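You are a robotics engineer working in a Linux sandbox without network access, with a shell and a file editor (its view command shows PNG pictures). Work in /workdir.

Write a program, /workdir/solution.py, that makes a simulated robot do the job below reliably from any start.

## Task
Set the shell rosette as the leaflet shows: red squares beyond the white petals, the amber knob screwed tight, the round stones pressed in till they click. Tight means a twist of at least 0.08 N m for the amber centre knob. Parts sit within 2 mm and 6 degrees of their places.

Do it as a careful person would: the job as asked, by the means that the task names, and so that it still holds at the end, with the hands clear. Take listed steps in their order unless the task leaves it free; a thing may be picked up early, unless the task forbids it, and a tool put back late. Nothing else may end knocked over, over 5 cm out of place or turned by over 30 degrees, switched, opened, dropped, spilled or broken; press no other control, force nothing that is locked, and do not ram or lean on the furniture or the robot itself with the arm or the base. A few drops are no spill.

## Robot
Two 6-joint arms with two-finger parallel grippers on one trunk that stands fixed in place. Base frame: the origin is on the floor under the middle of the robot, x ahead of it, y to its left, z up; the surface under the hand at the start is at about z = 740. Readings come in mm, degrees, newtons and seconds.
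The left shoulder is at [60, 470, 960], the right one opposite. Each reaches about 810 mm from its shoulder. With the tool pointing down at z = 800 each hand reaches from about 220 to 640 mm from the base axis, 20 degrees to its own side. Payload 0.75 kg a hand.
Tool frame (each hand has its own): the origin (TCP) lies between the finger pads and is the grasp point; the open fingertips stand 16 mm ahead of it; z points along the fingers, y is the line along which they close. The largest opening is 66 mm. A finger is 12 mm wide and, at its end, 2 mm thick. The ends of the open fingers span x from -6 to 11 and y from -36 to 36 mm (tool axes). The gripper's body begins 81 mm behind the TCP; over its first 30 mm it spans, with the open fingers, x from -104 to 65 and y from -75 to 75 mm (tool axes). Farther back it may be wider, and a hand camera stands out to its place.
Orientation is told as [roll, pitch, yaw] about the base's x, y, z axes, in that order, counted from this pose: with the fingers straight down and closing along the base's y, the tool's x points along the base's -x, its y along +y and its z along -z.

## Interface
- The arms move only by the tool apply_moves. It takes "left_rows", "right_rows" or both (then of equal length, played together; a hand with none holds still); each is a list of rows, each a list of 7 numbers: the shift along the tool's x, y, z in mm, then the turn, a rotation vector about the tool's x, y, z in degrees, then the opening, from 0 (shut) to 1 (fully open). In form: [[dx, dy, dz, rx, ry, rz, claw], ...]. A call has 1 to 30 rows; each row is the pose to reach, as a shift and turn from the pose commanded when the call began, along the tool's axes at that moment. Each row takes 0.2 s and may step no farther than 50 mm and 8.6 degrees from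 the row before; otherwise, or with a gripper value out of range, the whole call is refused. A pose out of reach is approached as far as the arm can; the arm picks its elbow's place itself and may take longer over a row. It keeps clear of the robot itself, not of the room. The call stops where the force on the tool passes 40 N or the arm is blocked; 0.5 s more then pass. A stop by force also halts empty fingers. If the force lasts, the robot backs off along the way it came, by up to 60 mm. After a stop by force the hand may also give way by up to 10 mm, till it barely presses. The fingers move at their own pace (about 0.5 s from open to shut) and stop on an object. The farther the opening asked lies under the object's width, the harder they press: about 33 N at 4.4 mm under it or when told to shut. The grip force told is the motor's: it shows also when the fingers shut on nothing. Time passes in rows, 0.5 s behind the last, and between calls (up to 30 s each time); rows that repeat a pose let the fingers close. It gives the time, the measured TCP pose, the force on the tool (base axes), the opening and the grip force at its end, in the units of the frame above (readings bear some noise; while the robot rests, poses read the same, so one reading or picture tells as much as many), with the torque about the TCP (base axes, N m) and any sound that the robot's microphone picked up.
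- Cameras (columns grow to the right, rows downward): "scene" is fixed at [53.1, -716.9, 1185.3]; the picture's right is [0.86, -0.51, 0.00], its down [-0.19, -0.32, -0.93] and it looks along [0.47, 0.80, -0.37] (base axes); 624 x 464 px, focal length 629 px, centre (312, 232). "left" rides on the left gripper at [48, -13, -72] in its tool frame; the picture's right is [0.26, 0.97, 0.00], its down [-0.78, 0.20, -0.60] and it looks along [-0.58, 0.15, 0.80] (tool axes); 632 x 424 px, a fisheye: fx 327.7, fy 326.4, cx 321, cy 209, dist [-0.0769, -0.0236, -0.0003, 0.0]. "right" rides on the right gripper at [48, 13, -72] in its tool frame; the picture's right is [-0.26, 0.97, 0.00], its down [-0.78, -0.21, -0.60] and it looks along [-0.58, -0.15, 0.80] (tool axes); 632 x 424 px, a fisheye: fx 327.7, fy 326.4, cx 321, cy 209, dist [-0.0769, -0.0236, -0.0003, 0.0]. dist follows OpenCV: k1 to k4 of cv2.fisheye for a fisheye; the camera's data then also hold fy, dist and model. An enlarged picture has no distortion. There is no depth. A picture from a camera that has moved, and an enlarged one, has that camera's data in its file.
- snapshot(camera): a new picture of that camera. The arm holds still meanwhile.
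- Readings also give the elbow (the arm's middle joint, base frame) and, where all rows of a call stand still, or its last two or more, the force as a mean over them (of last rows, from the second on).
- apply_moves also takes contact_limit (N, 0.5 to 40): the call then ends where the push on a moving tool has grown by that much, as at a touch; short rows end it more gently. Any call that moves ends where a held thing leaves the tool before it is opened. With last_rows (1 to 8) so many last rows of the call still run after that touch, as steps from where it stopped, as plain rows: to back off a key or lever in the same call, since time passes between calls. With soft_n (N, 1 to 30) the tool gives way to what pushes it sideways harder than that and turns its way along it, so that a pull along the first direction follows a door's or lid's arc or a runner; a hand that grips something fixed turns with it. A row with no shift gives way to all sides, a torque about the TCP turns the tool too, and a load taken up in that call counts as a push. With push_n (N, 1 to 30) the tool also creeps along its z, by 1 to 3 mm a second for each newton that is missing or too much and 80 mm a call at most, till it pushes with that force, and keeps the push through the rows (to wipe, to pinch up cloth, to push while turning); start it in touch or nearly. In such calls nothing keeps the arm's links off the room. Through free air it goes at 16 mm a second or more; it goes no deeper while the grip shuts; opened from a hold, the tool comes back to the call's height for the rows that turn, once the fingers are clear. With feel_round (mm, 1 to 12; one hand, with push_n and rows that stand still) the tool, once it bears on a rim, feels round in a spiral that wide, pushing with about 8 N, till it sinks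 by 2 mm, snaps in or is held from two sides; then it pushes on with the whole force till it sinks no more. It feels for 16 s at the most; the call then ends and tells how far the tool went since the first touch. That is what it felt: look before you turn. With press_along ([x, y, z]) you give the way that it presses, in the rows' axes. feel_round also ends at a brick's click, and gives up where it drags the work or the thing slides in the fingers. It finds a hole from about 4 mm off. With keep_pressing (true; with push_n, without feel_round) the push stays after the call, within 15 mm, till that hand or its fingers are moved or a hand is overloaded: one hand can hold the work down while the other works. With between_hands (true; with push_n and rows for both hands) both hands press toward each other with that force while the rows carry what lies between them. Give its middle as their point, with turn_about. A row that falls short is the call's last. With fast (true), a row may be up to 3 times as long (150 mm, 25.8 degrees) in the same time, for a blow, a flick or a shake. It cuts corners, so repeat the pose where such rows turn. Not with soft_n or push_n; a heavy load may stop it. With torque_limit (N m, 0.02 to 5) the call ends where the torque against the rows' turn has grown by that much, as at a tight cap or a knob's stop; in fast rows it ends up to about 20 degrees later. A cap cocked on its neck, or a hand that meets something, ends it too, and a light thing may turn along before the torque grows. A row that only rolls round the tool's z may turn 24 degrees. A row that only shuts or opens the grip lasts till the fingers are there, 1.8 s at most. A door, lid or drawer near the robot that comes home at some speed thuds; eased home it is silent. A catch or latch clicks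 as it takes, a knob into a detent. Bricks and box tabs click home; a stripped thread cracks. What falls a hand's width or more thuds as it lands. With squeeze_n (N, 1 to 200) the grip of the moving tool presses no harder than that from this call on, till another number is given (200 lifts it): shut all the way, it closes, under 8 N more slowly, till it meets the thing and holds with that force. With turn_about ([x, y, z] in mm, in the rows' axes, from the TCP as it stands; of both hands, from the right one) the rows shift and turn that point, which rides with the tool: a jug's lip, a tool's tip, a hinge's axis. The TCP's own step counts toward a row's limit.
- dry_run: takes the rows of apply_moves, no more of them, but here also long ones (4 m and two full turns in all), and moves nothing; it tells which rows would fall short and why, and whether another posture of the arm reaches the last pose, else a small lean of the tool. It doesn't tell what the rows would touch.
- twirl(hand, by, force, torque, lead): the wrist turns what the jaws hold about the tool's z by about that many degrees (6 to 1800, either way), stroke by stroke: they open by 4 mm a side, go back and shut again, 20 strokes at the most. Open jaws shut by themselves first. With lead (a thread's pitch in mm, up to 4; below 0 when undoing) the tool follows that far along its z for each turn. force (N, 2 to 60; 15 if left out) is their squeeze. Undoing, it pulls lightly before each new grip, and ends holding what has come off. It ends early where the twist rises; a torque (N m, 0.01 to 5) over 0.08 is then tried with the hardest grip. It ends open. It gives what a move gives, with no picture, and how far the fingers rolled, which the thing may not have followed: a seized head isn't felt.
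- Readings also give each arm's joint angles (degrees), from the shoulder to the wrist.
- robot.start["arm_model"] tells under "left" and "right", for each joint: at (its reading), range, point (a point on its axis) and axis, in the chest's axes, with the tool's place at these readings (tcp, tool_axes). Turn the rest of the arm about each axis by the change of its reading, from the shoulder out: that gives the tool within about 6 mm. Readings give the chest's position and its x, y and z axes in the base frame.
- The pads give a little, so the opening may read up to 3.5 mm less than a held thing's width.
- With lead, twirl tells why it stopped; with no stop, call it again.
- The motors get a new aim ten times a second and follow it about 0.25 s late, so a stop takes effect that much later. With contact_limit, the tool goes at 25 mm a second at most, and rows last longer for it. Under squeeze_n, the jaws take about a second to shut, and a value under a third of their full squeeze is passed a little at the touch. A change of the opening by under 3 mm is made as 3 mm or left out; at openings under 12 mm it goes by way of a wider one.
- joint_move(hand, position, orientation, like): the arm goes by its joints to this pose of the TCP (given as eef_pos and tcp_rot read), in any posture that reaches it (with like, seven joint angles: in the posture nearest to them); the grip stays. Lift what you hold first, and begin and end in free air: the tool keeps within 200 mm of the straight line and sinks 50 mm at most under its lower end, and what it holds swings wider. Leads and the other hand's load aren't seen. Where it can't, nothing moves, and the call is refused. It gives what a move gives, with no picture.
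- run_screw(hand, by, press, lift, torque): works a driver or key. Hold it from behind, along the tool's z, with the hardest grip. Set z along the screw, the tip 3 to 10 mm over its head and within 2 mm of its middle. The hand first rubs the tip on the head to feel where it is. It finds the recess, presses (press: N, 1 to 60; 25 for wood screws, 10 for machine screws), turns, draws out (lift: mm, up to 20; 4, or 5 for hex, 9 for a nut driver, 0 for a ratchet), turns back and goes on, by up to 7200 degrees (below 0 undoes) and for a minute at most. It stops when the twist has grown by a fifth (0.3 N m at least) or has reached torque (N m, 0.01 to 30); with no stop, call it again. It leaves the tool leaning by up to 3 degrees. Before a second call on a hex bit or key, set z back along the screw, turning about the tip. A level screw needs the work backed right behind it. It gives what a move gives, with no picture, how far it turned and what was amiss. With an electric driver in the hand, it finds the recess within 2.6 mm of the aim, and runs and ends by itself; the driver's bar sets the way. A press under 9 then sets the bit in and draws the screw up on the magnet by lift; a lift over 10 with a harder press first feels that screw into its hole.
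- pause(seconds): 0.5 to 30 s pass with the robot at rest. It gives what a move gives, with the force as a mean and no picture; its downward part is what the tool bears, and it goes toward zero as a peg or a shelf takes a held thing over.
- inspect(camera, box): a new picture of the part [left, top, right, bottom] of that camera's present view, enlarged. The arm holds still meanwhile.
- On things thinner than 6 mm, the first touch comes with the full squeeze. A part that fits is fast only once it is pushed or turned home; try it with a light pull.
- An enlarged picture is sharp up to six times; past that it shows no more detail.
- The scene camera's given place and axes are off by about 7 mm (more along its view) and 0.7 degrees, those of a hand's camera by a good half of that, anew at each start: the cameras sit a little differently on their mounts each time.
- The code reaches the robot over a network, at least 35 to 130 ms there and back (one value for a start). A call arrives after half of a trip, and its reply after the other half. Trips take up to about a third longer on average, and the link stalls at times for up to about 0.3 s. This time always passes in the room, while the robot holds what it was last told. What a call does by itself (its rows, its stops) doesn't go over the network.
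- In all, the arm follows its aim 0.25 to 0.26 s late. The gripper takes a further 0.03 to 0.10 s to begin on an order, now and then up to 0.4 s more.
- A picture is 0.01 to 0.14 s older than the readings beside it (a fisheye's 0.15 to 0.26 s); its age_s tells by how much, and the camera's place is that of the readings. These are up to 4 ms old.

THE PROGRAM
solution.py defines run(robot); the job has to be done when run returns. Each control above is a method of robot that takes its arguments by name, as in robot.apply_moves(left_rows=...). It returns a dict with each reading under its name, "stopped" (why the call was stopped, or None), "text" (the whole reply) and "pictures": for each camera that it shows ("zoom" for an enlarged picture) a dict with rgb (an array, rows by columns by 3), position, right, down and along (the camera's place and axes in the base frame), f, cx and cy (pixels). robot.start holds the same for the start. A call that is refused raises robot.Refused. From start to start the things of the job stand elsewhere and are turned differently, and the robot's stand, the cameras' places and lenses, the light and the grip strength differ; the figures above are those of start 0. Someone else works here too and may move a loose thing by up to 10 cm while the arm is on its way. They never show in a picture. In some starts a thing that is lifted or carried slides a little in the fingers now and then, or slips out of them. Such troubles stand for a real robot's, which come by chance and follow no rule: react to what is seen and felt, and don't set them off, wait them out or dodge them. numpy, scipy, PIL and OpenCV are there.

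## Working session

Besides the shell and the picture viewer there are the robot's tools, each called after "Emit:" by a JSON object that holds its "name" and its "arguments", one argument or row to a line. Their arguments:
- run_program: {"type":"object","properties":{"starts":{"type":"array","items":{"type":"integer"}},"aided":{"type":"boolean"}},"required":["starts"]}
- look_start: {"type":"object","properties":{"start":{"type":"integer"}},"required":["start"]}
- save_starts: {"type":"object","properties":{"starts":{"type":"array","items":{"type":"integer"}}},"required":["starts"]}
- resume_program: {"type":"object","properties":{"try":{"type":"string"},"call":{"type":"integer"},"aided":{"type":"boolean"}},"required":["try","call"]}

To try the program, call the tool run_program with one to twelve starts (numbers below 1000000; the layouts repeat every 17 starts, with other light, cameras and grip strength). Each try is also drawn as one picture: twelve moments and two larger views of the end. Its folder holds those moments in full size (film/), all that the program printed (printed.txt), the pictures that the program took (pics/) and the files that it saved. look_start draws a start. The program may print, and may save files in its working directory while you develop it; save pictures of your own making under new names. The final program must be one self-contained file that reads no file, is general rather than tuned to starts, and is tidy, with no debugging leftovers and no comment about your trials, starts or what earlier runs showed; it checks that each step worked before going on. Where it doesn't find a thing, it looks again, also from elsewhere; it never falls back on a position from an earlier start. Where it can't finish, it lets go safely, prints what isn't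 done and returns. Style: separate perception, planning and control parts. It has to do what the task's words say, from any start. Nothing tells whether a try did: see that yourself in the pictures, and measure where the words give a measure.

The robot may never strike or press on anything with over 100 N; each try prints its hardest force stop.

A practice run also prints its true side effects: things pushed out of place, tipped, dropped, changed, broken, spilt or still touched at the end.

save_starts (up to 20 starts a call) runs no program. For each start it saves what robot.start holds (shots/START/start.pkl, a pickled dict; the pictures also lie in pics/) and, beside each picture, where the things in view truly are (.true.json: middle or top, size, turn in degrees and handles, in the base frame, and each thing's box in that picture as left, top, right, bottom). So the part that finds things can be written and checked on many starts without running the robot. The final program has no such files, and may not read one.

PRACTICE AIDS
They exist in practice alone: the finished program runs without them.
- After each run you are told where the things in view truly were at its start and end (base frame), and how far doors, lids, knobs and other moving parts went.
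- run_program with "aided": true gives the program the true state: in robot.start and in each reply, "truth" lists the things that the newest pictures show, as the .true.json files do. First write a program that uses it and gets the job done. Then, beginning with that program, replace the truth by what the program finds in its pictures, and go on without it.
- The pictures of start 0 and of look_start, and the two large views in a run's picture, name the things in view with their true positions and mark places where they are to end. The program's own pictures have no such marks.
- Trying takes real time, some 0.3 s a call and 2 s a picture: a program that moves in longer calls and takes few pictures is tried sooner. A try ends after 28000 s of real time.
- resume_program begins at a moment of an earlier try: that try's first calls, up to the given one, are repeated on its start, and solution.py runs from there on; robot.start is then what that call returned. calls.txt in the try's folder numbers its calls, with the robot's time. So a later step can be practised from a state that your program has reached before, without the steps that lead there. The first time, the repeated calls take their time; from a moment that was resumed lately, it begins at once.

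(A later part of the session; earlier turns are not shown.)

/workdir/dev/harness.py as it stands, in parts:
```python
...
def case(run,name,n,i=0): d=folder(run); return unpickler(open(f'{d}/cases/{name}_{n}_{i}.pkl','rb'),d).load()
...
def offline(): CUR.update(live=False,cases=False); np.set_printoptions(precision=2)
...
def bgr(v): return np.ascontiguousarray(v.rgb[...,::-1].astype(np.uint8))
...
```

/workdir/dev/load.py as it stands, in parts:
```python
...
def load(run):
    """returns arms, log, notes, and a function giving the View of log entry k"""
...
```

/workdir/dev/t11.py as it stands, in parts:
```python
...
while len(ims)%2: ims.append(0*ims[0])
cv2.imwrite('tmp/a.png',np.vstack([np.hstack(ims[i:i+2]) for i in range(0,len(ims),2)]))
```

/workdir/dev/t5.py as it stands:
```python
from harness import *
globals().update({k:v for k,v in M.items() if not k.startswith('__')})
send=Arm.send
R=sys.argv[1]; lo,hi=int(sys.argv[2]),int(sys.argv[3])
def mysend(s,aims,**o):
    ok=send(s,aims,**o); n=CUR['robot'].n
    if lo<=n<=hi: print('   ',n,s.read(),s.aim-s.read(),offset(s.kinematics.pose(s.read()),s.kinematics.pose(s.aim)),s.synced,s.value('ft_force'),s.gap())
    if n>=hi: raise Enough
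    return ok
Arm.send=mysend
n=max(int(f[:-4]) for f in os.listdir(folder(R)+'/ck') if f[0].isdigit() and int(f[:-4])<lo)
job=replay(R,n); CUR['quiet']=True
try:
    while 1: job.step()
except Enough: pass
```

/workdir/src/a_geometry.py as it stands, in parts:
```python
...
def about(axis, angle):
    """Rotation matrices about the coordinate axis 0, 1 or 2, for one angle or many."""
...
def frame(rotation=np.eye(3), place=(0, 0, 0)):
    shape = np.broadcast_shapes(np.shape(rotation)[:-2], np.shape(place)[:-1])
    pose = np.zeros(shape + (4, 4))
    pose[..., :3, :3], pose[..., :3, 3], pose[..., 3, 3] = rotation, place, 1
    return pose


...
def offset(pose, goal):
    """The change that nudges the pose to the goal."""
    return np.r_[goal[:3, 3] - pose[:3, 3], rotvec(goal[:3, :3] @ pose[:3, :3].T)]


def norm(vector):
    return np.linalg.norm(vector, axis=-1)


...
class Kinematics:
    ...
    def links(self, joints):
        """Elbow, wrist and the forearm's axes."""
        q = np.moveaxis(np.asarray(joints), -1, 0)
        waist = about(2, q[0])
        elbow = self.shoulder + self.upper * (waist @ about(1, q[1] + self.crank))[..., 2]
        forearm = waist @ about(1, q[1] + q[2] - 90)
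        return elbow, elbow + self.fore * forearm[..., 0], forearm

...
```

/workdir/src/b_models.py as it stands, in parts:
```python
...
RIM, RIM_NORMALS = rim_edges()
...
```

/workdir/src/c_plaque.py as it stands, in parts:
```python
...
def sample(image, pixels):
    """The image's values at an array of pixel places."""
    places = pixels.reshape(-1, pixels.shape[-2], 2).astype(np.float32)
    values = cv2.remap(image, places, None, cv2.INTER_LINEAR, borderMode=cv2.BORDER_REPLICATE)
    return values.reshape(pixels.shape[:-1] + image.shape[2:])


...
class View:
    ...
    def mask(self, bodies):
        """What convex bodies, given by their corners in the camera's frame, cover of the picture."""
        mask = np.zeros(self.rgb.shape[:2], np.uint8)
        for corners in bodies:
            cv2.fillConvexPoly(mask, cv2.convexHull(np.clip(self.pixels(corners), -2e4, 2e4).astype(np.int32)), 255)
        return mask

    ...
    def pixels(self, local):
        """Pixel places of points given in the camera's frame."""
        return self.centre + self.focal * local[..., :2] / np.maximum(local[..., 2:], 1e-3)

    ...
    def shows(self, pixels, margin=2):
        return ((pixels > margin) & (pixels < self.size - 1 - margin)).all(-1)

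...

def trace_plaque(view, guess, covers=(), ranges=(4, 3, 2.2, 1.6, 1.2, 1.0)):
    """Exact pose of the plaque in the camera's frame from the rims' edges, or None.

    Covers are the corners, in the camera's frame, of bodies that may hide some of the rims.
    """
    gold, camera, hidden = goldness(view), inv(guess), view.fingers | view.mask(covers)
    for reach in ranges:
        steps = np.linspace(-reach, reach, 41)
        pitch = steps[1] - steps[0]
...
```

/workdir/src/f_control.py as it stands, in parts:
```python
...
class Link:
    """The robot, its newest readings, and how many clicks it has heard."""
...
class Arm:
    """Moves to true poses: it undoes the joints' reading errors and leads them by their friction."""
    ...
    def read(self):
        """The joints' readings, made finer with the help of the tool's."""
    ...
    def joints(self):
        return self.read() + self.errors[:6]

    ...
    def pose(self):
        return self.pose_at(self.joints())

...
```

```bash
cd /workdir; ls runs | tail -12; for d in runs/026*; do echo "== $d"; grep -n SETBACK $d/trace.txt | cut -c1-110; done; cat dev/txt.py; cat dev/ed.py
```

```text
025_start0
025_start12
025_start14
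025_start8
026_start0
026_start12
026_start14
026_start3
026_start4
026_start6
026_start8
026_start9
== runs/026_start0
136: 305 SETBACK the white petal slipped from the fingers
163: 352 SETBACK the white petal doesn't lie as it was seen
175: 373 SETBACK the fingers didn't close as they should
181: 381 SETBACK the white petal doesn't lie as it was seen
309: 606 SETBACK the fingers didn't close as they should
371: 716 SETBACK the arm was stopped on its way
619:1142 SETBACK the plaque isn't where it was seen
664:1220 SETBACK the fingers don't get down round their aim
== runs/026_start12
275: 531 SETBACK the arm was stopped on its way
== runs/026_start14
74: 193 SETBACK the fingers don't get down round their aim
368: 706 SETBACK the teal round stone doesn't go home
455: 857 SETBACK the fingers don't get down round their aim
463: 872 SETBACK the fingers don't get down round their aim
543:1002 SETBACK the plaque isn't where it was seen
== runs/026_start3
== runs/026_start4
310: 583 SETBACK the teal round stone can't be set as it is held
== runs/026_start6
162: 357 SETBACK the pink petal isn't where it was seen
251: 503 SETBACK the teal round stone doesn't go home
266: 524 SETBACK the teal round stone doesn't go home
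281: 546 SETBACK the teal round stone doesn't go home
286: 550 SETBACK the teal round stone doesn't sit in its setting
316: 599 SETBACK the teal round stone sits badly in the fingers
330: 621 SETBACK the teal round stone can't be set as it is held
371: 695 SETBACK the plaque isn't where it was seen
392: 729 SETBACK the teal round stone can't be set as it is held
== runs/026_start8
62: 178 SETBACK the arm was stopped on its way
118: 278 SETBACK the white petal doesn't lie as it was seen
185: 405 SETBACK the white petal isn't where it was seen
236: 487 SETBACK the arm was stopped on its way
349: 678 SETBACK the pink petal slipped from the fingers
591:1080 SETBACK the plaque isn't where it was seen
621:1133 SETBACK the plaque isn't where it was seen
== runs/026_start9
275: 549 SETBACK the pink petal slipped from the fingers
387: 731 SETBACK the teal round stone doesn't lie as it was seen
416: 783 SETBACK the plaque isn't where it was seen
540: 998 SETBACK the plaque isn't where it was seen
553:1021 SETBACK the plaque isn't where it was seen
580:1064 SETBACK the blue square doesn't lie as it was seen
import pickle,sys,glob,numpy as np
np.set_printoptions(precision=1,suppress=True,linewidth=200)
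d=glob.glob(f'runs/{sys.argv[1]}*')[0]; log=pickle.load(open(d+'/log.pkl','rb'))[0]
for n in range(int(sys.argv[2]),int(sys.argv[3])+1):
    name,kw,r=log[n]; a='left' if 'left_rows' in kw or kw.get('hand')=='left' else 'right'
    if name=='inspect': print(n,name); continue
    rows=np.array(kw.get(a+'_rows',[[0]]))
    print(n,name,len(rows),rows[-1],'->',r[a+'_eef_pos'],r[a+'_tcp_rot'],'F',r[a+'_ft_force'],r[a+'_finger_gap'],'t',r['time'],r['stopped'] or '', *[l for l in r['text'].split('\n') if len(sys.argv)>4 and not l.startswith(('left_','right_','time','chest'))])
def sub(f,a,b):
    f='/workdir/src/'+[x for x in __import__('os').listdir('/workdir/src') if x.startswith(f+'_') and x.endswith('.py')][0]
    s=open(f).read(); assert s.count(a)==1,(f,s.count(a),a); open(f,'w').write(s.replace(a,b))
def between(f,a,z,b):
    f='/workdir/src/'+[x for x in __import__('os').listdir('/workdir/src') if x.startswith(f+'_') and x.endswith('.py')][0]
    s=open(f).read(); assert s.count(a)==1,(f,s.count(a),a); i=s.index(a); j=s.index(z,i) if z else len(s); open(f,'w').write(s[:i]+b+s[j:])
```

```bash
cd /workdir; sed -n 56,66p runs/026_start8/trace.txt | cut -c1-160; python3 dev/txt.py 026_start8 168 181 v | cut -c1-330; python3 dev/t5.py 026_start8 168 181 | cut -c1-200; echo; sed -n 268,278p runs/026_start12/trace.txt | cut -c1-160;  python3 dev/txt.py 026_start12 524 533 v | cut -c1-330
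```

```text
 161 settled 0 [-0.1 1.3 0.0] -0.55
 167 unsettled [-0.3 0.0 0.0] 2.65
 168 shut 26.60 27.84 [0.3 -0.5 3.0]
 170 stroke -51.57 40.00 26.60 [15.3 -13.1 13.1] [488.4 97.3 799.9]
 171 stroke 52.05 20.00 26.60 [-4.8 1.5 7.2] [485.8 95.8 799.6]
 172 stroke 155.76 40.00 26.60 [-3.0 1.5 9.5] [484.4 98.1 799.0]
 178 SETBACK the arm was stopped on its way
 180 found plaque [-2.0 1.5 0.0 0.0 0.0 -0.6]
 182 plaque [-1.0 0.0 -0.1 -0.3 0.2 0.2]
 182 knob [-0.1 0.0 4.8] 0.58
 183 settled 0 [-0.5 0.4 0.0] -1.32
168 apply_moves 4 [0. 0. 0. 0. 0. 0. 0.] -> [487.4, 97.7, 800.9] [-0.6, 2.0, 114.7] F [6.5, -5.4, -2.7] 26.6 t 378.5  left joints allow a turn about the tool's z of: [330.0, -20.0]
169 apply_moves 9 [-15.7   5.9  35.9  -1.7  -4.   -0.    0. ] -> [487.2, 97.5, 800.2] [-0.6, 2.1, 114.7] F [7.9, -7.5, 12.1] 26.6 t 380.9  left joints allow a turn about the tool's z of: [330.0, -20.0]
170 apply_moves 14 [ -0.    0.    0.   -0.   -0.  103.9   0. ] -> [488.4, 97.3, 799.9] [-2.0, -1.3, 11.0] F [15.3, -13.1, 13.1] 26.6 t 384.3  left joints allow a turn about the tool's z of: [220.0, -120.0]
171 apply_moves 14 [ -0.    0.    0.   -0.   -0.  103.8   0. ] -> [485.8, 95.8, 799.6] [1.4, -1.8, -92.8] F [-4.8, 1.5, 7.2] 26.6 t 387.8  left joints allow a turn about the tool's z of: [120.0, -220.0]
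172 apply_moves 14 [ -0.    0.    0.   -0.    0.  103.8   0. ] -> [484.4, 98.1, 799.0] [1.0, 1.3, 163.5] F [-3.0, 1.5, 9.5] 26.6 t 391.2  left joints allow a turn about the tool's z of: [20.0, -330.0]
173 apply_moves 6 [  6.7   5.1 -23.   -1.2   2.4   0.1   0. ] -> [484.2, 98.4, 799.4] [0.9, 1.2, 163.4] F [2.3, -2.0, 0.6] 26.6 t 393.0  left joints allow a turn about the tool's z of: [20.0, -330.0]
174 apply_moves 4 [0.  0.  0.  0.  0.  0.  0.6] -> [484.5, 98.6, 799.5] [0.8, 1.3, 163.4] F [1.9, -1.4, 0.6] 38.5 t 394.4  left joints allow a turn about the tool's z of: [20.0, -330.0]
175 apply_moves 7 [  6.    1.1 -40.7  -0.7   1.6  -0.1   0.6] -> [484.9, 98.5, 825.2] [1.0, 1.5, 163.4] F [-0.4, 0.2, -5.9] 38.5 t 396.4  left joints allow a turn about the tool's z of: [20.0, -330.0]
176 apply_moves 28 [   1.2   -0.1    0.1   -0.2    0.2 -118.2    1. ] -> [489.2, 97.5, 834.4] [1.7, -2.4, -78.8] F [1.1, -1.1, -3.8] 65.5 t 402.6  left joints allow a turn about the tool's z of: [130.0, -210.0]
177 apply_moves 28 [  -0.3    0.7    1.2   -0.3   -0.1 -117.9    1. ] -> [489.6, 97.2, 835.9] [-3.0, -0.6, 39.0] F [-7.8, 6.0, -3.3] 65.5 t 408.8  left joints allow a turn about the tool's z of: [250.0, -90.0]
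178 apply_moves 19 [ -0.3  -0.4   0.8   0.1  -0.1 -75.8   1. ] -> [492.0, 96.4, 838.2] [-1.7, 3.2, 115.3] F [-4.1, 4.1, -2.0] 65.5 t 413.2  left joints allow a turn about the tool's z of: [330.0, -20.0]
179 apply_moves 8 [-14.2 -12.3 -45.7  -4.8  13.4  34.9   1. ] -> [492.7, 116.2, 872.4] [-1.6, 15.1, 79.7] F [14.3, -10.5, -1.8] 65.5 t 415.5  left joints allow a turn about the tool's z of: [280.0, -60.0]
180 inspect
181 apply_moves 7 [ -2.6  11.9  74.3   3.1 -15.7 -34.6   1. ] -> [485.7, 100.7, 821.4] [-1.3, 1.7, 114.6] F [-13.5, 12.7, -0.3] 65.5 t 417.7  left joints allow a turn about the tool's z of: [330.0, -20.0]
    168 [ -41.    52.7   55.5   -0.3   69.7 -155.5] [ 0.  -2.9 -0.4 -0.   0.  -0.1] [ 7.  -6.2 31.  -2.2 -2.5  0.1] True [6.5, -5.4, -2.7] 26.6
    169 [ -41.    52.7   55.8   -0.3   69.4 -155.5] [ 0.1  0.5  0.2  0.1  0.5 -0.1] [-2.3  3.4 -5.7  0.8  0.8  0.1] True [7.9, -7.5, 12.1] 26.6
    170 [-40.9  52.8  55.5  -0.3  69.3 -51.8] [0.  0.3 0.4 0.  0.5 0. ] [-3.6  3.6 -5.4  0.9  1.  -0. ] True [15.3, -13.1, 13.1] 26.6
    171 [-41.1  52.7  55.8  -0.5  69.3  51.8] [0.2 0.4 0.2 0.3 0.6 0.2] [-0.9  5.1 -5.1  1.   0.7 -0. ] True [-4.8, 1.5, 7.2] 26.6
    172 [-41.1  52.6  56.1  -0.4  69.6 155.5] [ 0.2  0.5 -0.2  0.1  0.2  0.2] [ 0.5  2.8 -4.5  0.5  0.4 -0.1] True [-3.0, 1.5, 9.5] 26.6
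    173 [-41.1  52.6  56.1  -0.3  69.8 155.6] [ 0.1 -1.7 -0.4 -0.  -0.1  0.2] [ 5.4 -4.  18.3 -1.4 -1.6 -0.1] True [2.3, -2.0, 0.6] 26.6
    174 [-41.1  52.6  56.1  -0.2  69.8 155.6] [ 0.1 -1.6 -0.4 -0.1 -0.1  0.2] [ 5.1 -4.3 18.2 -1.5 -1.5 -0.1] True [1.9, -1.4, 0.6] 38.5
    175 [-41.1  50.4  55.1  -0.3  72.7 155.7] [ 0.2 -2.9 -0.9 -0.1  0.2  0.1] [ 8.3 -5.  33.5 -2.4 -2.7  0.1] True [-0.4, 0.2, -5.9] 38.5
    178 [ -40.9   49.6   54.2    0.2   72.5 -156.3] [-0.  -1.5 -0.7 -0.   0.3  0. ] [ 3.6 -3.5 18.6 -1.3 -1.4 -0. ] True [-4.1, 4.1, -2.0] 65.5

 519 measure pink 1 0.78 0.14 [559.3 204.2 750.4] [0.0 -0.0 1.0] 0.03
 519 plan left True tilt 10.03 10.00
 521 pick refit [-0.3 1.7 0.1 -0.0 0.0 0.1] 0.93
 522 settled 0 [-0.7 0.0 0.0] -1.23
 528 unsettled [1.4 0.4 0.0] -0.72
 529 shut 20.40 22.40 [0.9 0.6 -1.1]
 531 !! None stopped in row 12 (left hand): the held thing left the tool; the commanded pose is now the
 531 SETBACK the arm was stopped on its way
 531 sync False [0.0 -1.8 -0.1 0.0 -0.2 -0.1]
 534 found plaque [0.6 -2.2 0.0 0.0 0.0 0.3]
 534 ==== pink [628.1 168.1 757.7] 0 3
524 apply_moves 5 [-13.8   3.8 -26.9  -1.1  -3.1   0.2   0.5] -> [562.4, 203.5, 773.1] [0.5, -9.3, -50.8] F [7.6, -4.8, -5.2] 32.1 t 1070.0  left joints allow a turn about the tool's z of: [150.0, -200.0]
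525 apply_moves 5 [14.9 -3.7 25.6  0.9  3.  -0.5  0.5] -> [562.1, 205.8, 769.2] [0.8, -8.8, -50.5] F [-6.6, 2.7, 2.6] 32.1 t 1071.6  left joints allow a turn about the tool's z of: [150.0, -200.0]
526 apply_moves 5 [-12.9   1.9 -26.8  -0.6  -2.8   0.6   0.5] -> [561.6, 204.4, 773.3] [0.4, -9.0, -50.9] F [7.0, -3.7, -5.3] 32.1 t 1073.3  left joints allow a turn about the tool's z of: [150.0, -200.0]
527 apply_moves 5 [12.3 -3.9 26.   1.   2.3 -0.9  0.5] -> [562.4, 203.3, 771.7] [0.3, -9.4, -50.4] F [1.3, 0.3, 2.7] 32.1 t 1075.0  left joints allow a turn about the tool's z of: [150.0, -200.0]
528 apply_moves 2 [ 1.8  0.9 -0.  -0.3  0.5  1.1  0.5] -> [562.6, 204.6, 770.8] [0.7, -9.1, -51.2] F [-2.0, 1.0, 1.8] 32.1 t 1076.0  left joints allow a turn about the tool's z of: [150.0, -200.0]
529 apply_moves 4 [0. 0. 0. 0. 0. 0. 0.] -> [562.4, 204.7, 770.4] [0.7, -9.1, -51.3] F [-1.3, 0.2, 4.9] 20.4 t 1077.6  left joints allow a turn about the tool's z of: [150.0, -200.0]
530 apply_moves 9 [-16.    6.7 -49.6  -1.6  -2.9  -0.3   0. ] -> [562.9, 205.4, 794.3] [0.7, -9.2, -50.9] F [-1.9, 1.1, -5.4] 20.4 t 1080.0  left joints allow a turn about the tool's z of: [150.0, -200.0]
531 apply_moves 22 [ -11.8 -100.9    8.1  -21.     2.8 -105.1    0. ] -> [521.7, 150.5, 815.8] [2.6, -6.1, 22.5] F [-0.7, -0.1, -0.3] 0.0 t 1083.6 stopped in row 12 (left hand): the held thing left the tool; the commanded pose is now the measured one left joints allow a turn about the tool's z of: [230.0, -110.0] stopped in row 
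532 joint_move 1 [0] -> [521.6, 150.3, 815.8] [2.6, -6.0, 22.5] F [4.5, -3.5, -1.1] 0.0 t 1084.4 
533 apply_moves 11 [ 53.4 -39.8 -63.8   3.1  20.6 -37.2   1. ] -> [484.2, 89.6, 879.8] [1.1, 13.6, 60.1] F [-4.6, 4.9, 0.1] 66.0 t 1087.2  left joints allow a turn about the tool's z of: [270.0, -80.0]Traceback (most recent call last):
  File "/workdir/dev/t5.py", line 14, in <module>
    while 1: job.step()
             ~~~~~~~~^^
  File "/workdir/src/i_job.py", line 49, in step
    self.fasten(self.unfastened(4)[0])
    ~~~~~~~~~~~^^^^^^^^^^^^^^^^^^^^^^^
  File "/workdir/src/i_job.py", line 128, in fasten
    self.hands.screw(min(self.arms, key=lambda arm: norm(centre - arm.kinematics.shoulder)), part)
    ~~~~~~~~~~~~~~~~^^^^^^^^^^^^^^^^^^^^^^^^^^^^^^^^^^^^^^^^^^^^^^^^^^^^^^^^^^^^^^^^^^^^^^^^^^^^^^
  File "/workdir/src/h_hands.py", line 218, in screw
    height = self.take_knob(arm, knob, -self.STROKE)
  File "/workdir/src/h_hands.py", line 191, in take_knob
    self.hover(arm, knob_grip(self.bench, arm, roll))
    ~~~~~~~~~~^^^^^^^^^^^^^^^^^^^^^^^^^^^^^^^^^^^^^^^
  File "/workdir/src/h_hands.py", line 22, in hover
    raise Setback("the arm was stopped on its way")
f_control.Setback: the arm was stopped on its way
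```

```bash
cd /workdir; cat dev/rec.py; cat > dev/s3.py <<'E'
"""aim reconstruction from logs; statistics of settle moves"""
import sys; sys.path[:0]=['/workdir/src','/workdir/dev']
from harness import *
from f_control import *
def series(d):
    log=pickle.load(open(d+'/log.pkl','rb'))[0]; start=pickle.load(open(d+'/ck/start.pkl','rb'))
    class R: pass
    R.start=start; link=Link(R); arms={n:Arm(link,n) for n in('left','right')}; aim={n:None for n in arms}; out={}
    prev={n:a.read() for n,a in arms.items()}
    for n in sorted(log):
        name,kw,r=log[n]
        if name not in('apply_moves','joint_move') or 'left_eef_pos' not in r: continue
        a='left' if 'left_rows' in kw or kw.get('hand')=='left' else 'right'; A=arms[a]; link.state=r; old=aim[a]
        if name=='joint_move':
            ro,pi,ya=kw['orientation']; aim[a]=A.kinematics.joints(frame(about(2,ya)@about(1,pi)@about(0,ro)@DOWN,kw['position']))
        elif r['stopped'] or aim[a] is None: aim[a]=None
        else:
            row=np.array(kw[a+'_rows'][-1]); aim[a]=A.kinematics.joints(A.kinematics.pose(aim[a])@frame(rot(row[3:6]),row[:3]))
        q=A.read(); reach=norm((A.kinematics.links(q)[1]-A.kinematics.shoulder)[:2])
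        out[n]=dict(arm=a,before=prev[a],q=q,aim=aim[a],old=old,reach=reach,rows=len(kw.get(a+'_rows',[])),t=r['time'],A=A); prev[a]=q
    return out
if __name__=='__main__':
  for d in sorted(glob.glob(f'/workdir/runs/{sys.argv[1]}*')):
    if not os.path.exists(d+'/ck/start.pkl'): continue
    S=series(d); lo,hi=int(sys.argv[2]),int(sys.argv[3]); np.set_printoptions(precision=2)
    for n in range(lo,hi+1):
        if n in S and S[n]['aim'] is not None and S[n]['old'] is not None:
            s=S[n]; print(n,s['rows'],int(s['reach']),'daim',s['aim']-s['old'],'dq',s['q']-s['before'],'lead',s['aim']-s['q'])
E
python3 dev/s3.py 026_start12 519 530; grep -h "settled" runs/026*/trace.txt | awk '{print $2,($2=="settled"?$3:"")}' | sort | uniq -c
```

```text
"""dev harness: records all calls; zoom pictures go to v/<call>.png"""
import pickle, numpy as np, time, os, cv2
def slim(r,n,folder='v'):
    r=dict(r); pics=r.pop('pictures',{})
    if 'zoom' in pics:
        os.makedirs(folder,exist_ok=True); z=dict(pics['zoom'])
        cv2.imwrite(f'{folder}/{n}.png',z.pop('rgb')[...,::-1],[cv2.IMWRITE_PNG_COMPRESSION,1]); r['pictures']={'zoom':z}
    return r
class Rec:
    def __init__(s,robot,base=0):
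        s.__dict__.update(r=robot,start=robot.start,Refused=robot.Refused,log={},notes=[],t0=time.time(),n=base)
    def __getattr__(s,n):
        f=getattr(s.r,n)
        def g(**kw):
            r=f(**kw); s.n+=1; s.log[s.n]=(n,kw,slim(r,s.n)); return r
        return g
    def note(s,tag,**kw): s.notes.append((s.n,tag,kw))
    def save(s): pickle.dump((s.log,s.notes),open('log.pkl','wb'))
class Replay:
    """gives the logged replies of a run, from call n on"""
    class Refused(Exception): pass
    def __init__(s,folder,n):
        s.__dict__.update(folder=folder,n=n,log=pickle.load(open(folder+'/log.pkl','rb'))[0],start={})
    def note(s,*a,**k): pass
    def __getattr__(s,name):
        def g(**kw):
            s.n+=1; n,k,r=s.log[s.n]; assert n==name,(s.n,n,name)
            if 'pictures' in r: r=dict(r,pictures={'zoom':dict(r['pictures']['zoom'],rgb=cv2.imread(f'{s.folder}/v/{s.n}.png')[...,::-1])})
            return r
        return g
520 10 538 daim [  6.3   15.14 -15.67 -15.57   5.91  64.89] dq [  6.3   12.54 -14.96 -15.02   5.18  64.02] lead [ 0.15 -0.24 -0.3  -0.16  0.1   0.28]
522 3 538 daim [ 0.14  0.98  0.68 -0.09 -1.47  0.24] dq [ 0.08  1.09  0.41 -0.02 -1.33  0.18] lead [ 0.21 -0.36 -0.03 -0.23 -0.04  0.33]
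523 3 538 daim [ 0.    1.14 -0.    0.04 -1.5   0.04] dq [ 0.08  1.35  0.09  0.01 -0.97  0.17] lead [ 0.14 -0.56 -0.12 -0.2  -0.56  0.19]
524 5 538 daim [ 0.   -2.85  0.   -0.27 -0.39  0.2 ] dq [ 0.06 -0.37 -0.01 -0.52 -0.61  0.41] lead [ 0.08 -3.05 -0.11  0.05 -0.34 -0.02]
525 5 538 daim [-0.    2.79 -0.    0.43  0.31 -0.61] dq [ 0.02  0.38  0.01  0.61 -0.02 -0.6 ] lead [ 0.06 -0.63 -0.12 -0.13 -0.01 -0.02]
526 5 538 daim [ 0.   -2.84  0.   -0.7   0.09  0.86] dq [ 0.03 -0.41 -0.03 -0.59  0.41  0.72] lead [ 0.04 -3.06 -0.09 -0.24 -0.33  0.13]
527 5 538 daim [-0.    2.82 -0.   -0.09 -0.32 -0.64] dq [-0.01  0.18  0.03 -0.21 -0.57 -0.39] lead [ 0.05 -0.42 -0.12 -0.12 -0.08 -0.13]
528 2 538 daim [ 0.   -0.    0.    0.57  0.36  0.78] dq [0.01 0.07 0.02 0.41 0.01 0.58] lead [ 0.04 -0.49 -0.13  0.03  0.26  0.07]
529 4 538 daim [ 0. -0.  0. -0.  0.  0.] dq [ 0.01  0.03  0.01 -0.02  0.01  0.11] lead [ 0.03 -0.53 -0.15  0.05  0.26 -0.04]
530 9 538 daim [ 0.14 -4.91 -0.74  0.37  2.38 -0.64] dq [ 0.08 -2.39 -0.29  0.12  2.59 -0.51] lead [ 0.09 -3.04 -0.6   0.31  0.05 -0.17]
    249 settled 0
    172 settled 1
    129 settled 2
     83 settled 3
     67 settled 4
     22 settled 5
     27 settled 6
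     72 unsettled 
```

```bash
cd /workdir; for a in "14 184 193" "14 848 857" "14 863 872" "0 1211 1220"; do set -- $a; python3 dev/s3.py 026_start$1 $2 $3; grep -E "^ *($(seq -s'|' $2 $3)) " runs/026_start$1/trace.txt | cut -c1-120; echo; done
```

```text
184 28 567 daim [  -0.1    -0.14    0.2     0.1     0.13 -117.99] dq [  -0.14   -0.18    0.13   -0.08   -0.05 -117.5 ] lead [-0.07 -2.67  0.28  0.   -0.43 -0.64]
185 19 566 daim [ -0.06  -0.09   0.13   0.06   0.08 -75.85] dq [ -0.02  -0.09   0.28  -0.13  -0.12 -76.1 ] lead [-0.11 -2.67  0.13  0.19 -0.22 -0.38]
187 8 567 daim [-0.19  3.93  1.04  0.21 -1.85 -0.06] dq [-0.15  1.79  1.1   0.22 -2.1  -0.21] lead [-0.14 -0.53  0.07  0.19  0.03 -0.23]
188 3 567 daim [-0.    1.19  0.   -0.3  -0.79  0.54] dq [-0.06  0.93  0.25  0.02 -0.62  0.22] lead [-0.08 -0.26 -0.18 -0.13 -0.13  0.09]
189 2 567 daim [ 0.    0.   -0.    0.36 -0.25 -0.69] dq [-0.01  0.21  0.04  0.14 -0.27 -0.53] lead [-0.07 -0.47 -0.22  0.09 -0.12 -0.07]
190 5 567 daim [-0.   -2.89 -0.    0.03 -0.04  0.61] dq [-0.09 -0.12 -0.28  0.03 -0.03  0.45] lead [ 0.02 -3.24  0.06  0.08 -0.12  0.09]
191 2 567 daim [ 0.   -0.    0.    0.24  0.72 -0.77] dq [ 0.02  0.01 -0.08  0.08  0.75 -0.3 ] lead [ 0.   -3.25  0.14  0.25 -0.15 -0.38]
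192 2 568 daim [ 0.    0.   -0.    0.04 -0.54 -0.01] dq [ 0.   -0.03 -0.26  0.21 -0.03 -0.48] lead [ 0.   -3.22  0.39  0.07 -0.66  0.09]
193 5 569 daim [-0.    2.99  0.   -0.28  0.07  0.66] dq [-0.02  0.84 -0.23 -0.19  0.13  0.57] lead [ 0.02 -1.07  0.62 -0.02 -0.72  0.18]
 186 plaque [0.9 0.1 -0.0 0.1 -0.0 0.0]
 186 knob [0.1 -0.0 5.0] 0.54
 187 settled 0 [1.0 -0.8 0.0] -2.04
 193 unsettled [-0.4 -0.4 0.0] -5.54
 193 SETBACK the fingers don't get down round their aim

849 13 583 daim [  1.39  21.15 -33.63   1.42  30.93 -54.11] dq [  1.21  18.14 -31.09   1.12  29.07 -53.56] lead [ 0.23 -0.22 -1.34 -0.14  0.59 -0.34]
851 3 585 daim [-0.03  0.98  0.4  -0.52 -1.85  0.01] dq [ 0.03  1.64 -0.96 -0.24 -0.51 -0.33] lead [ 0.17 -0.87  0.03 -0.43 -0.75 -0.01]
852 3 584 daim [ 0.    1.47  0.   -0.21 -0.64  0.61] dq [ 0.02  1.06  0.02 -0.37 -0.99  0.39] lead [ 0.14 -0.47  0.01 -0.27 -0.4   0.21]
853 6 584 daim [-0.   -3.21 -0.   -0.08  0.5   0.11] dq [-0.04 -0.52  0.09 -0.21  0.02  0.04] lead [ 0.18 -3.16 -0.08 -0.14  0.08  0.28]
854 6 583 daim [ 0.    3.26  0.    0.57 -0.53  0.  ] dq [ 0.    0.35  0.85  0.43 -0.88  0.28] lead [ 0.18 -0.25 -0.93  0.    0.43  0.  ]
855 7 585 daim [-0.   -3.55 -0.   -0.61 -0.07 -0.16] dq [ 0.03 -0.28 -1.35 -0.41  0.88 -0.29] lead [ 0.15 -3.52  0.42 -0.19 -0.51  0.13]
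856 7 583 daim [ 0.    3.7   0.    0.52  0.95 -0.08] dq [ 0.    0.41  1.15  0.26 -0.01 -0.02] lead [ 0.15 -0.24 -0.74  0.07  0.46  0.07]
857 7 584 daim [-0.   -3.63 -0.   -0.57 -1.25  0.46] dq [ 0.   -0.67 -0.6  -0.38 -0.8   0.43] lead [ 0.15 -3.19 -0.14 -0.13  0.01  0.1 ]
 848 measure red 1 0.72 0.32 [619.6 -250.8 748.9] [-1.0 -0.0 0.0] 0.02
 848 plan right False tilt 20.02 20.00
 850 pick refit [0.0 -0.3 -0.2 0.0 0.0 0.4] 0.94
 851 settled 0 [0.3 1.2 0.0] -2.87
 857 unsettled [2.6 0.9 0.0] 5.60
 857 SETBACK the fingers don't get down round their aim

864 17 584 daim [ 10.75  22.95 -30.03 -27.95  21.2  -67.72] dq [ 10.64  20.31 -28.56 -27.54  19.98 -67.24] lead [ 0.22 -0.17 -1.42 -0.26  0.71 -0.4 ]
866 4 583 daim [-0.3   0.56  2.04 -0.18 -2.48 -0.16] dq [-0.13  0.91  0.65 -0.03 -1.76 -0.44] lead [ 0.06 -0.52 -0.03 -0.41 -0.02 -0.11]
867 3 583 daim [ 0.    1.08 -0.    0.01 -1.17  0.62] dq [-0.01  1.1   0.18 -0.09 -0.87  0.17] lead [ 0.07 -0.54 -0.21 -0.31 -0.31  0.33]
868 6 583 daim [-0.   -3.3  -0.   -0.01 -0.13  0.16] dq [ 0.08 -0.72 -0.28 -0.2  -0.02  0.59] lead [-0.01 -3.12  0.07 -0.11 -0.42 -0.1 ]
869 6 582 daim [ 0.    3.4   0.   -0.11  0.67 -0.33] dq [ 0.    0.64  0.52 -0.1  -0.02 -0.03] lead [-0.01 -0.36 -0.45 -0.12  0.28 -0.39]
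870 6 583 daim [-0.   -3.37 -0.   -0.02 -0.79 -0.01] dq [-0.16 -0.37 -0.58  0.01 -0.07 -0.38] lead [ 0.15 -3.36  0.14 -0.15 -0.44 -0.02]
871 6 583 daim [ 0.    3.29  0.    0.89  0.82 -0.27] dq [ 0.02  0.59  0.28  0.69  0.19 -0.3 ] lead [ 0.13 -0.67 -0.14  0.06  0.19  0.02]
872 6 583 daim [-0.   -3.37 -0.   -0.51 -0.65  0.45] dq [-0.03 -1.02  0.1  -0.21 -0.43  0.21] lead [ 0.16 -3.01 -0.25 -0.24 -0.03  0.26]
 863 measure red 1 0.80 0.53 [619.7 -250.7 748.9] [-1.0 -0.0 0.0] 0.04
 863 plan right False tilt 20.04 20.00
 865 pick refit [-0.4 -1.0 -0.1 0.0 0.0 0.7] 0.94
 866 settled 0 [1.0 0.6 -0.0] -3.49
 872 unsettled [0.7 0.2 0.0] 5.08
 872 SETBACK the fingers don't get down round their aim

1212 8 562 daim [  4.81   9.12 -14.41 -13.5    9.3   57.61] dq [  4.54   9.03 -13.99 -12.99   8.81  57.01] lead [ 0.21 -0.33 -0.76 -0.15  0.19  0.32]
1214 4 561 daim [-0.    0.95  1.49 -0.05 -1.92 -0.1 ] dq [ 0.03  0.83  0.93 -0.12 -1.85  0.07] lead [ 0.18 -0.21 -0.19 -0.09  0.12  0.15]
1215 3 562 daim [ 0.    0.91 -0.   -0.21 -1.68  0.25] dq [ 0.01  1.32 -0.14 -0.42 -0.77  0.1 ] lead [ 0.17 -0.62 -0.06  0.12 -0.79  0.3 ]
1216 6 562 daim [-0.   -3.02  0.    0.5  -0.15  0.11] dq [ 0.01 -0.3  -0.25  0.6  -0.32  0.39] lead [ 0.16 -3.33  0.19  0.02 -0.63  0.03]
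1217 6 562 daim [-0.    3.15 -0.   -0.63  0.66 -0.59] dq [ 0.02  0.32  0.19 -0.69  0.12 -0.46] lead [ 0.13 -0.51  0.    0.08 -0.08 -0.11]
1218 6 562 daim [-0.   -3.07  0.    0.46 -0.54  0.72] dq [ 0.07 -0.48 -0.    0.64 -0.17  0.61] lead [ 0.06 -3.1   0.01 -0.1  -0.45  0.  ]
1219 6 562 daim [ 0.    3.13 -0.   -0.83  0.48 -0.46] dq [-0.    0.4   0.04 -0.95 -0.17 -0.22] lead [ 0.06 -0.37 -0.03  0.02  0.2  -0.25]
1220 2 562 daim [ 0.   -0.    0.    0.55  0.13  0.56] dq [-0.02  0.24  0.04  0.62  0.36  0.02] lead [ 0.08 -0.6  -0.07 -0.05 -0.03  0.3 ]
1211 measure blue 1 0.92 0.46 [552.0 -132.3 749.9] [0.0 -0.0 1.0] 0.01
1211 plan right True tilt 10.00 10.00
1213 pick refit [-0.6 -0.1 -0.3 0.0 -0.0 0.3] 0.93
1214 settled 0 [-0.8 0.3 0.0] -1.41
1220 unsettled [-1.1 0.6 0.0] -3.68
1220 SETBACK the fingers don't get down round their aim
```

```bash
cd /workdir; cat > dev/t18.py <<'E'
import sys; sys.path[:0]=['/workdir/src','/workdir/dev']
from harness import *
from c_plaque import *
offline(); ims=[]
for spec in sys.argv[1].split(','):
    run,n=spec.split(':'); (v,guess,covers),k=case(run,'trace_plaque',int(n))
    im=bgr(v); hid=v.fingers|v.mask(covers); im[hid>0]=im[hid>0]*0.6
    px=v.pixels(put(guess,RIM)); ok=v.shows(px)&(sample(hid,px[:,None])[:,0]==0)
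    for p,o in zip(px,ok): cv2.circle(im,tuple(int(x) for x in p),2,(0,255,0) if o else (0,0,255),-1)
    r=trace_plaque(v,guess,covers); print(spec,ok.sum(),v.focal,None if r is None else offset(guess,r))
    ims.append(cv2.resize(im,(450,450),interpolation=cv2.INTER_AREA))
while len(ims)%4: ims.append(ims[0]*0)
cv2.imwrite('tmp/a.png',np.vstack([np.hstack(ims[i:i+4]) for i in range(0,len(ims),4)]))
E
python3 dev/t18.py 026_start0:1142,026_start8:1080,026_start8:1133,026_start9:783,026_start9:998,026_start9:1021,026_start14:1002,026_start6:695
```

```text
026_start0:1142 69 468.3 None
026_start8:1080 77 491.6 None
026_start8:1133 65 557.5 None
026_start9:783 42 673.5 None
026_start9:998 72 479.2 None
026_start9:1021 65 556.4 None
026_start14:1002 67 549.1 None
026_start6:695 99 602.8 [ 2.75  4.15 -9.18  2.91  4.28  3.13]
```

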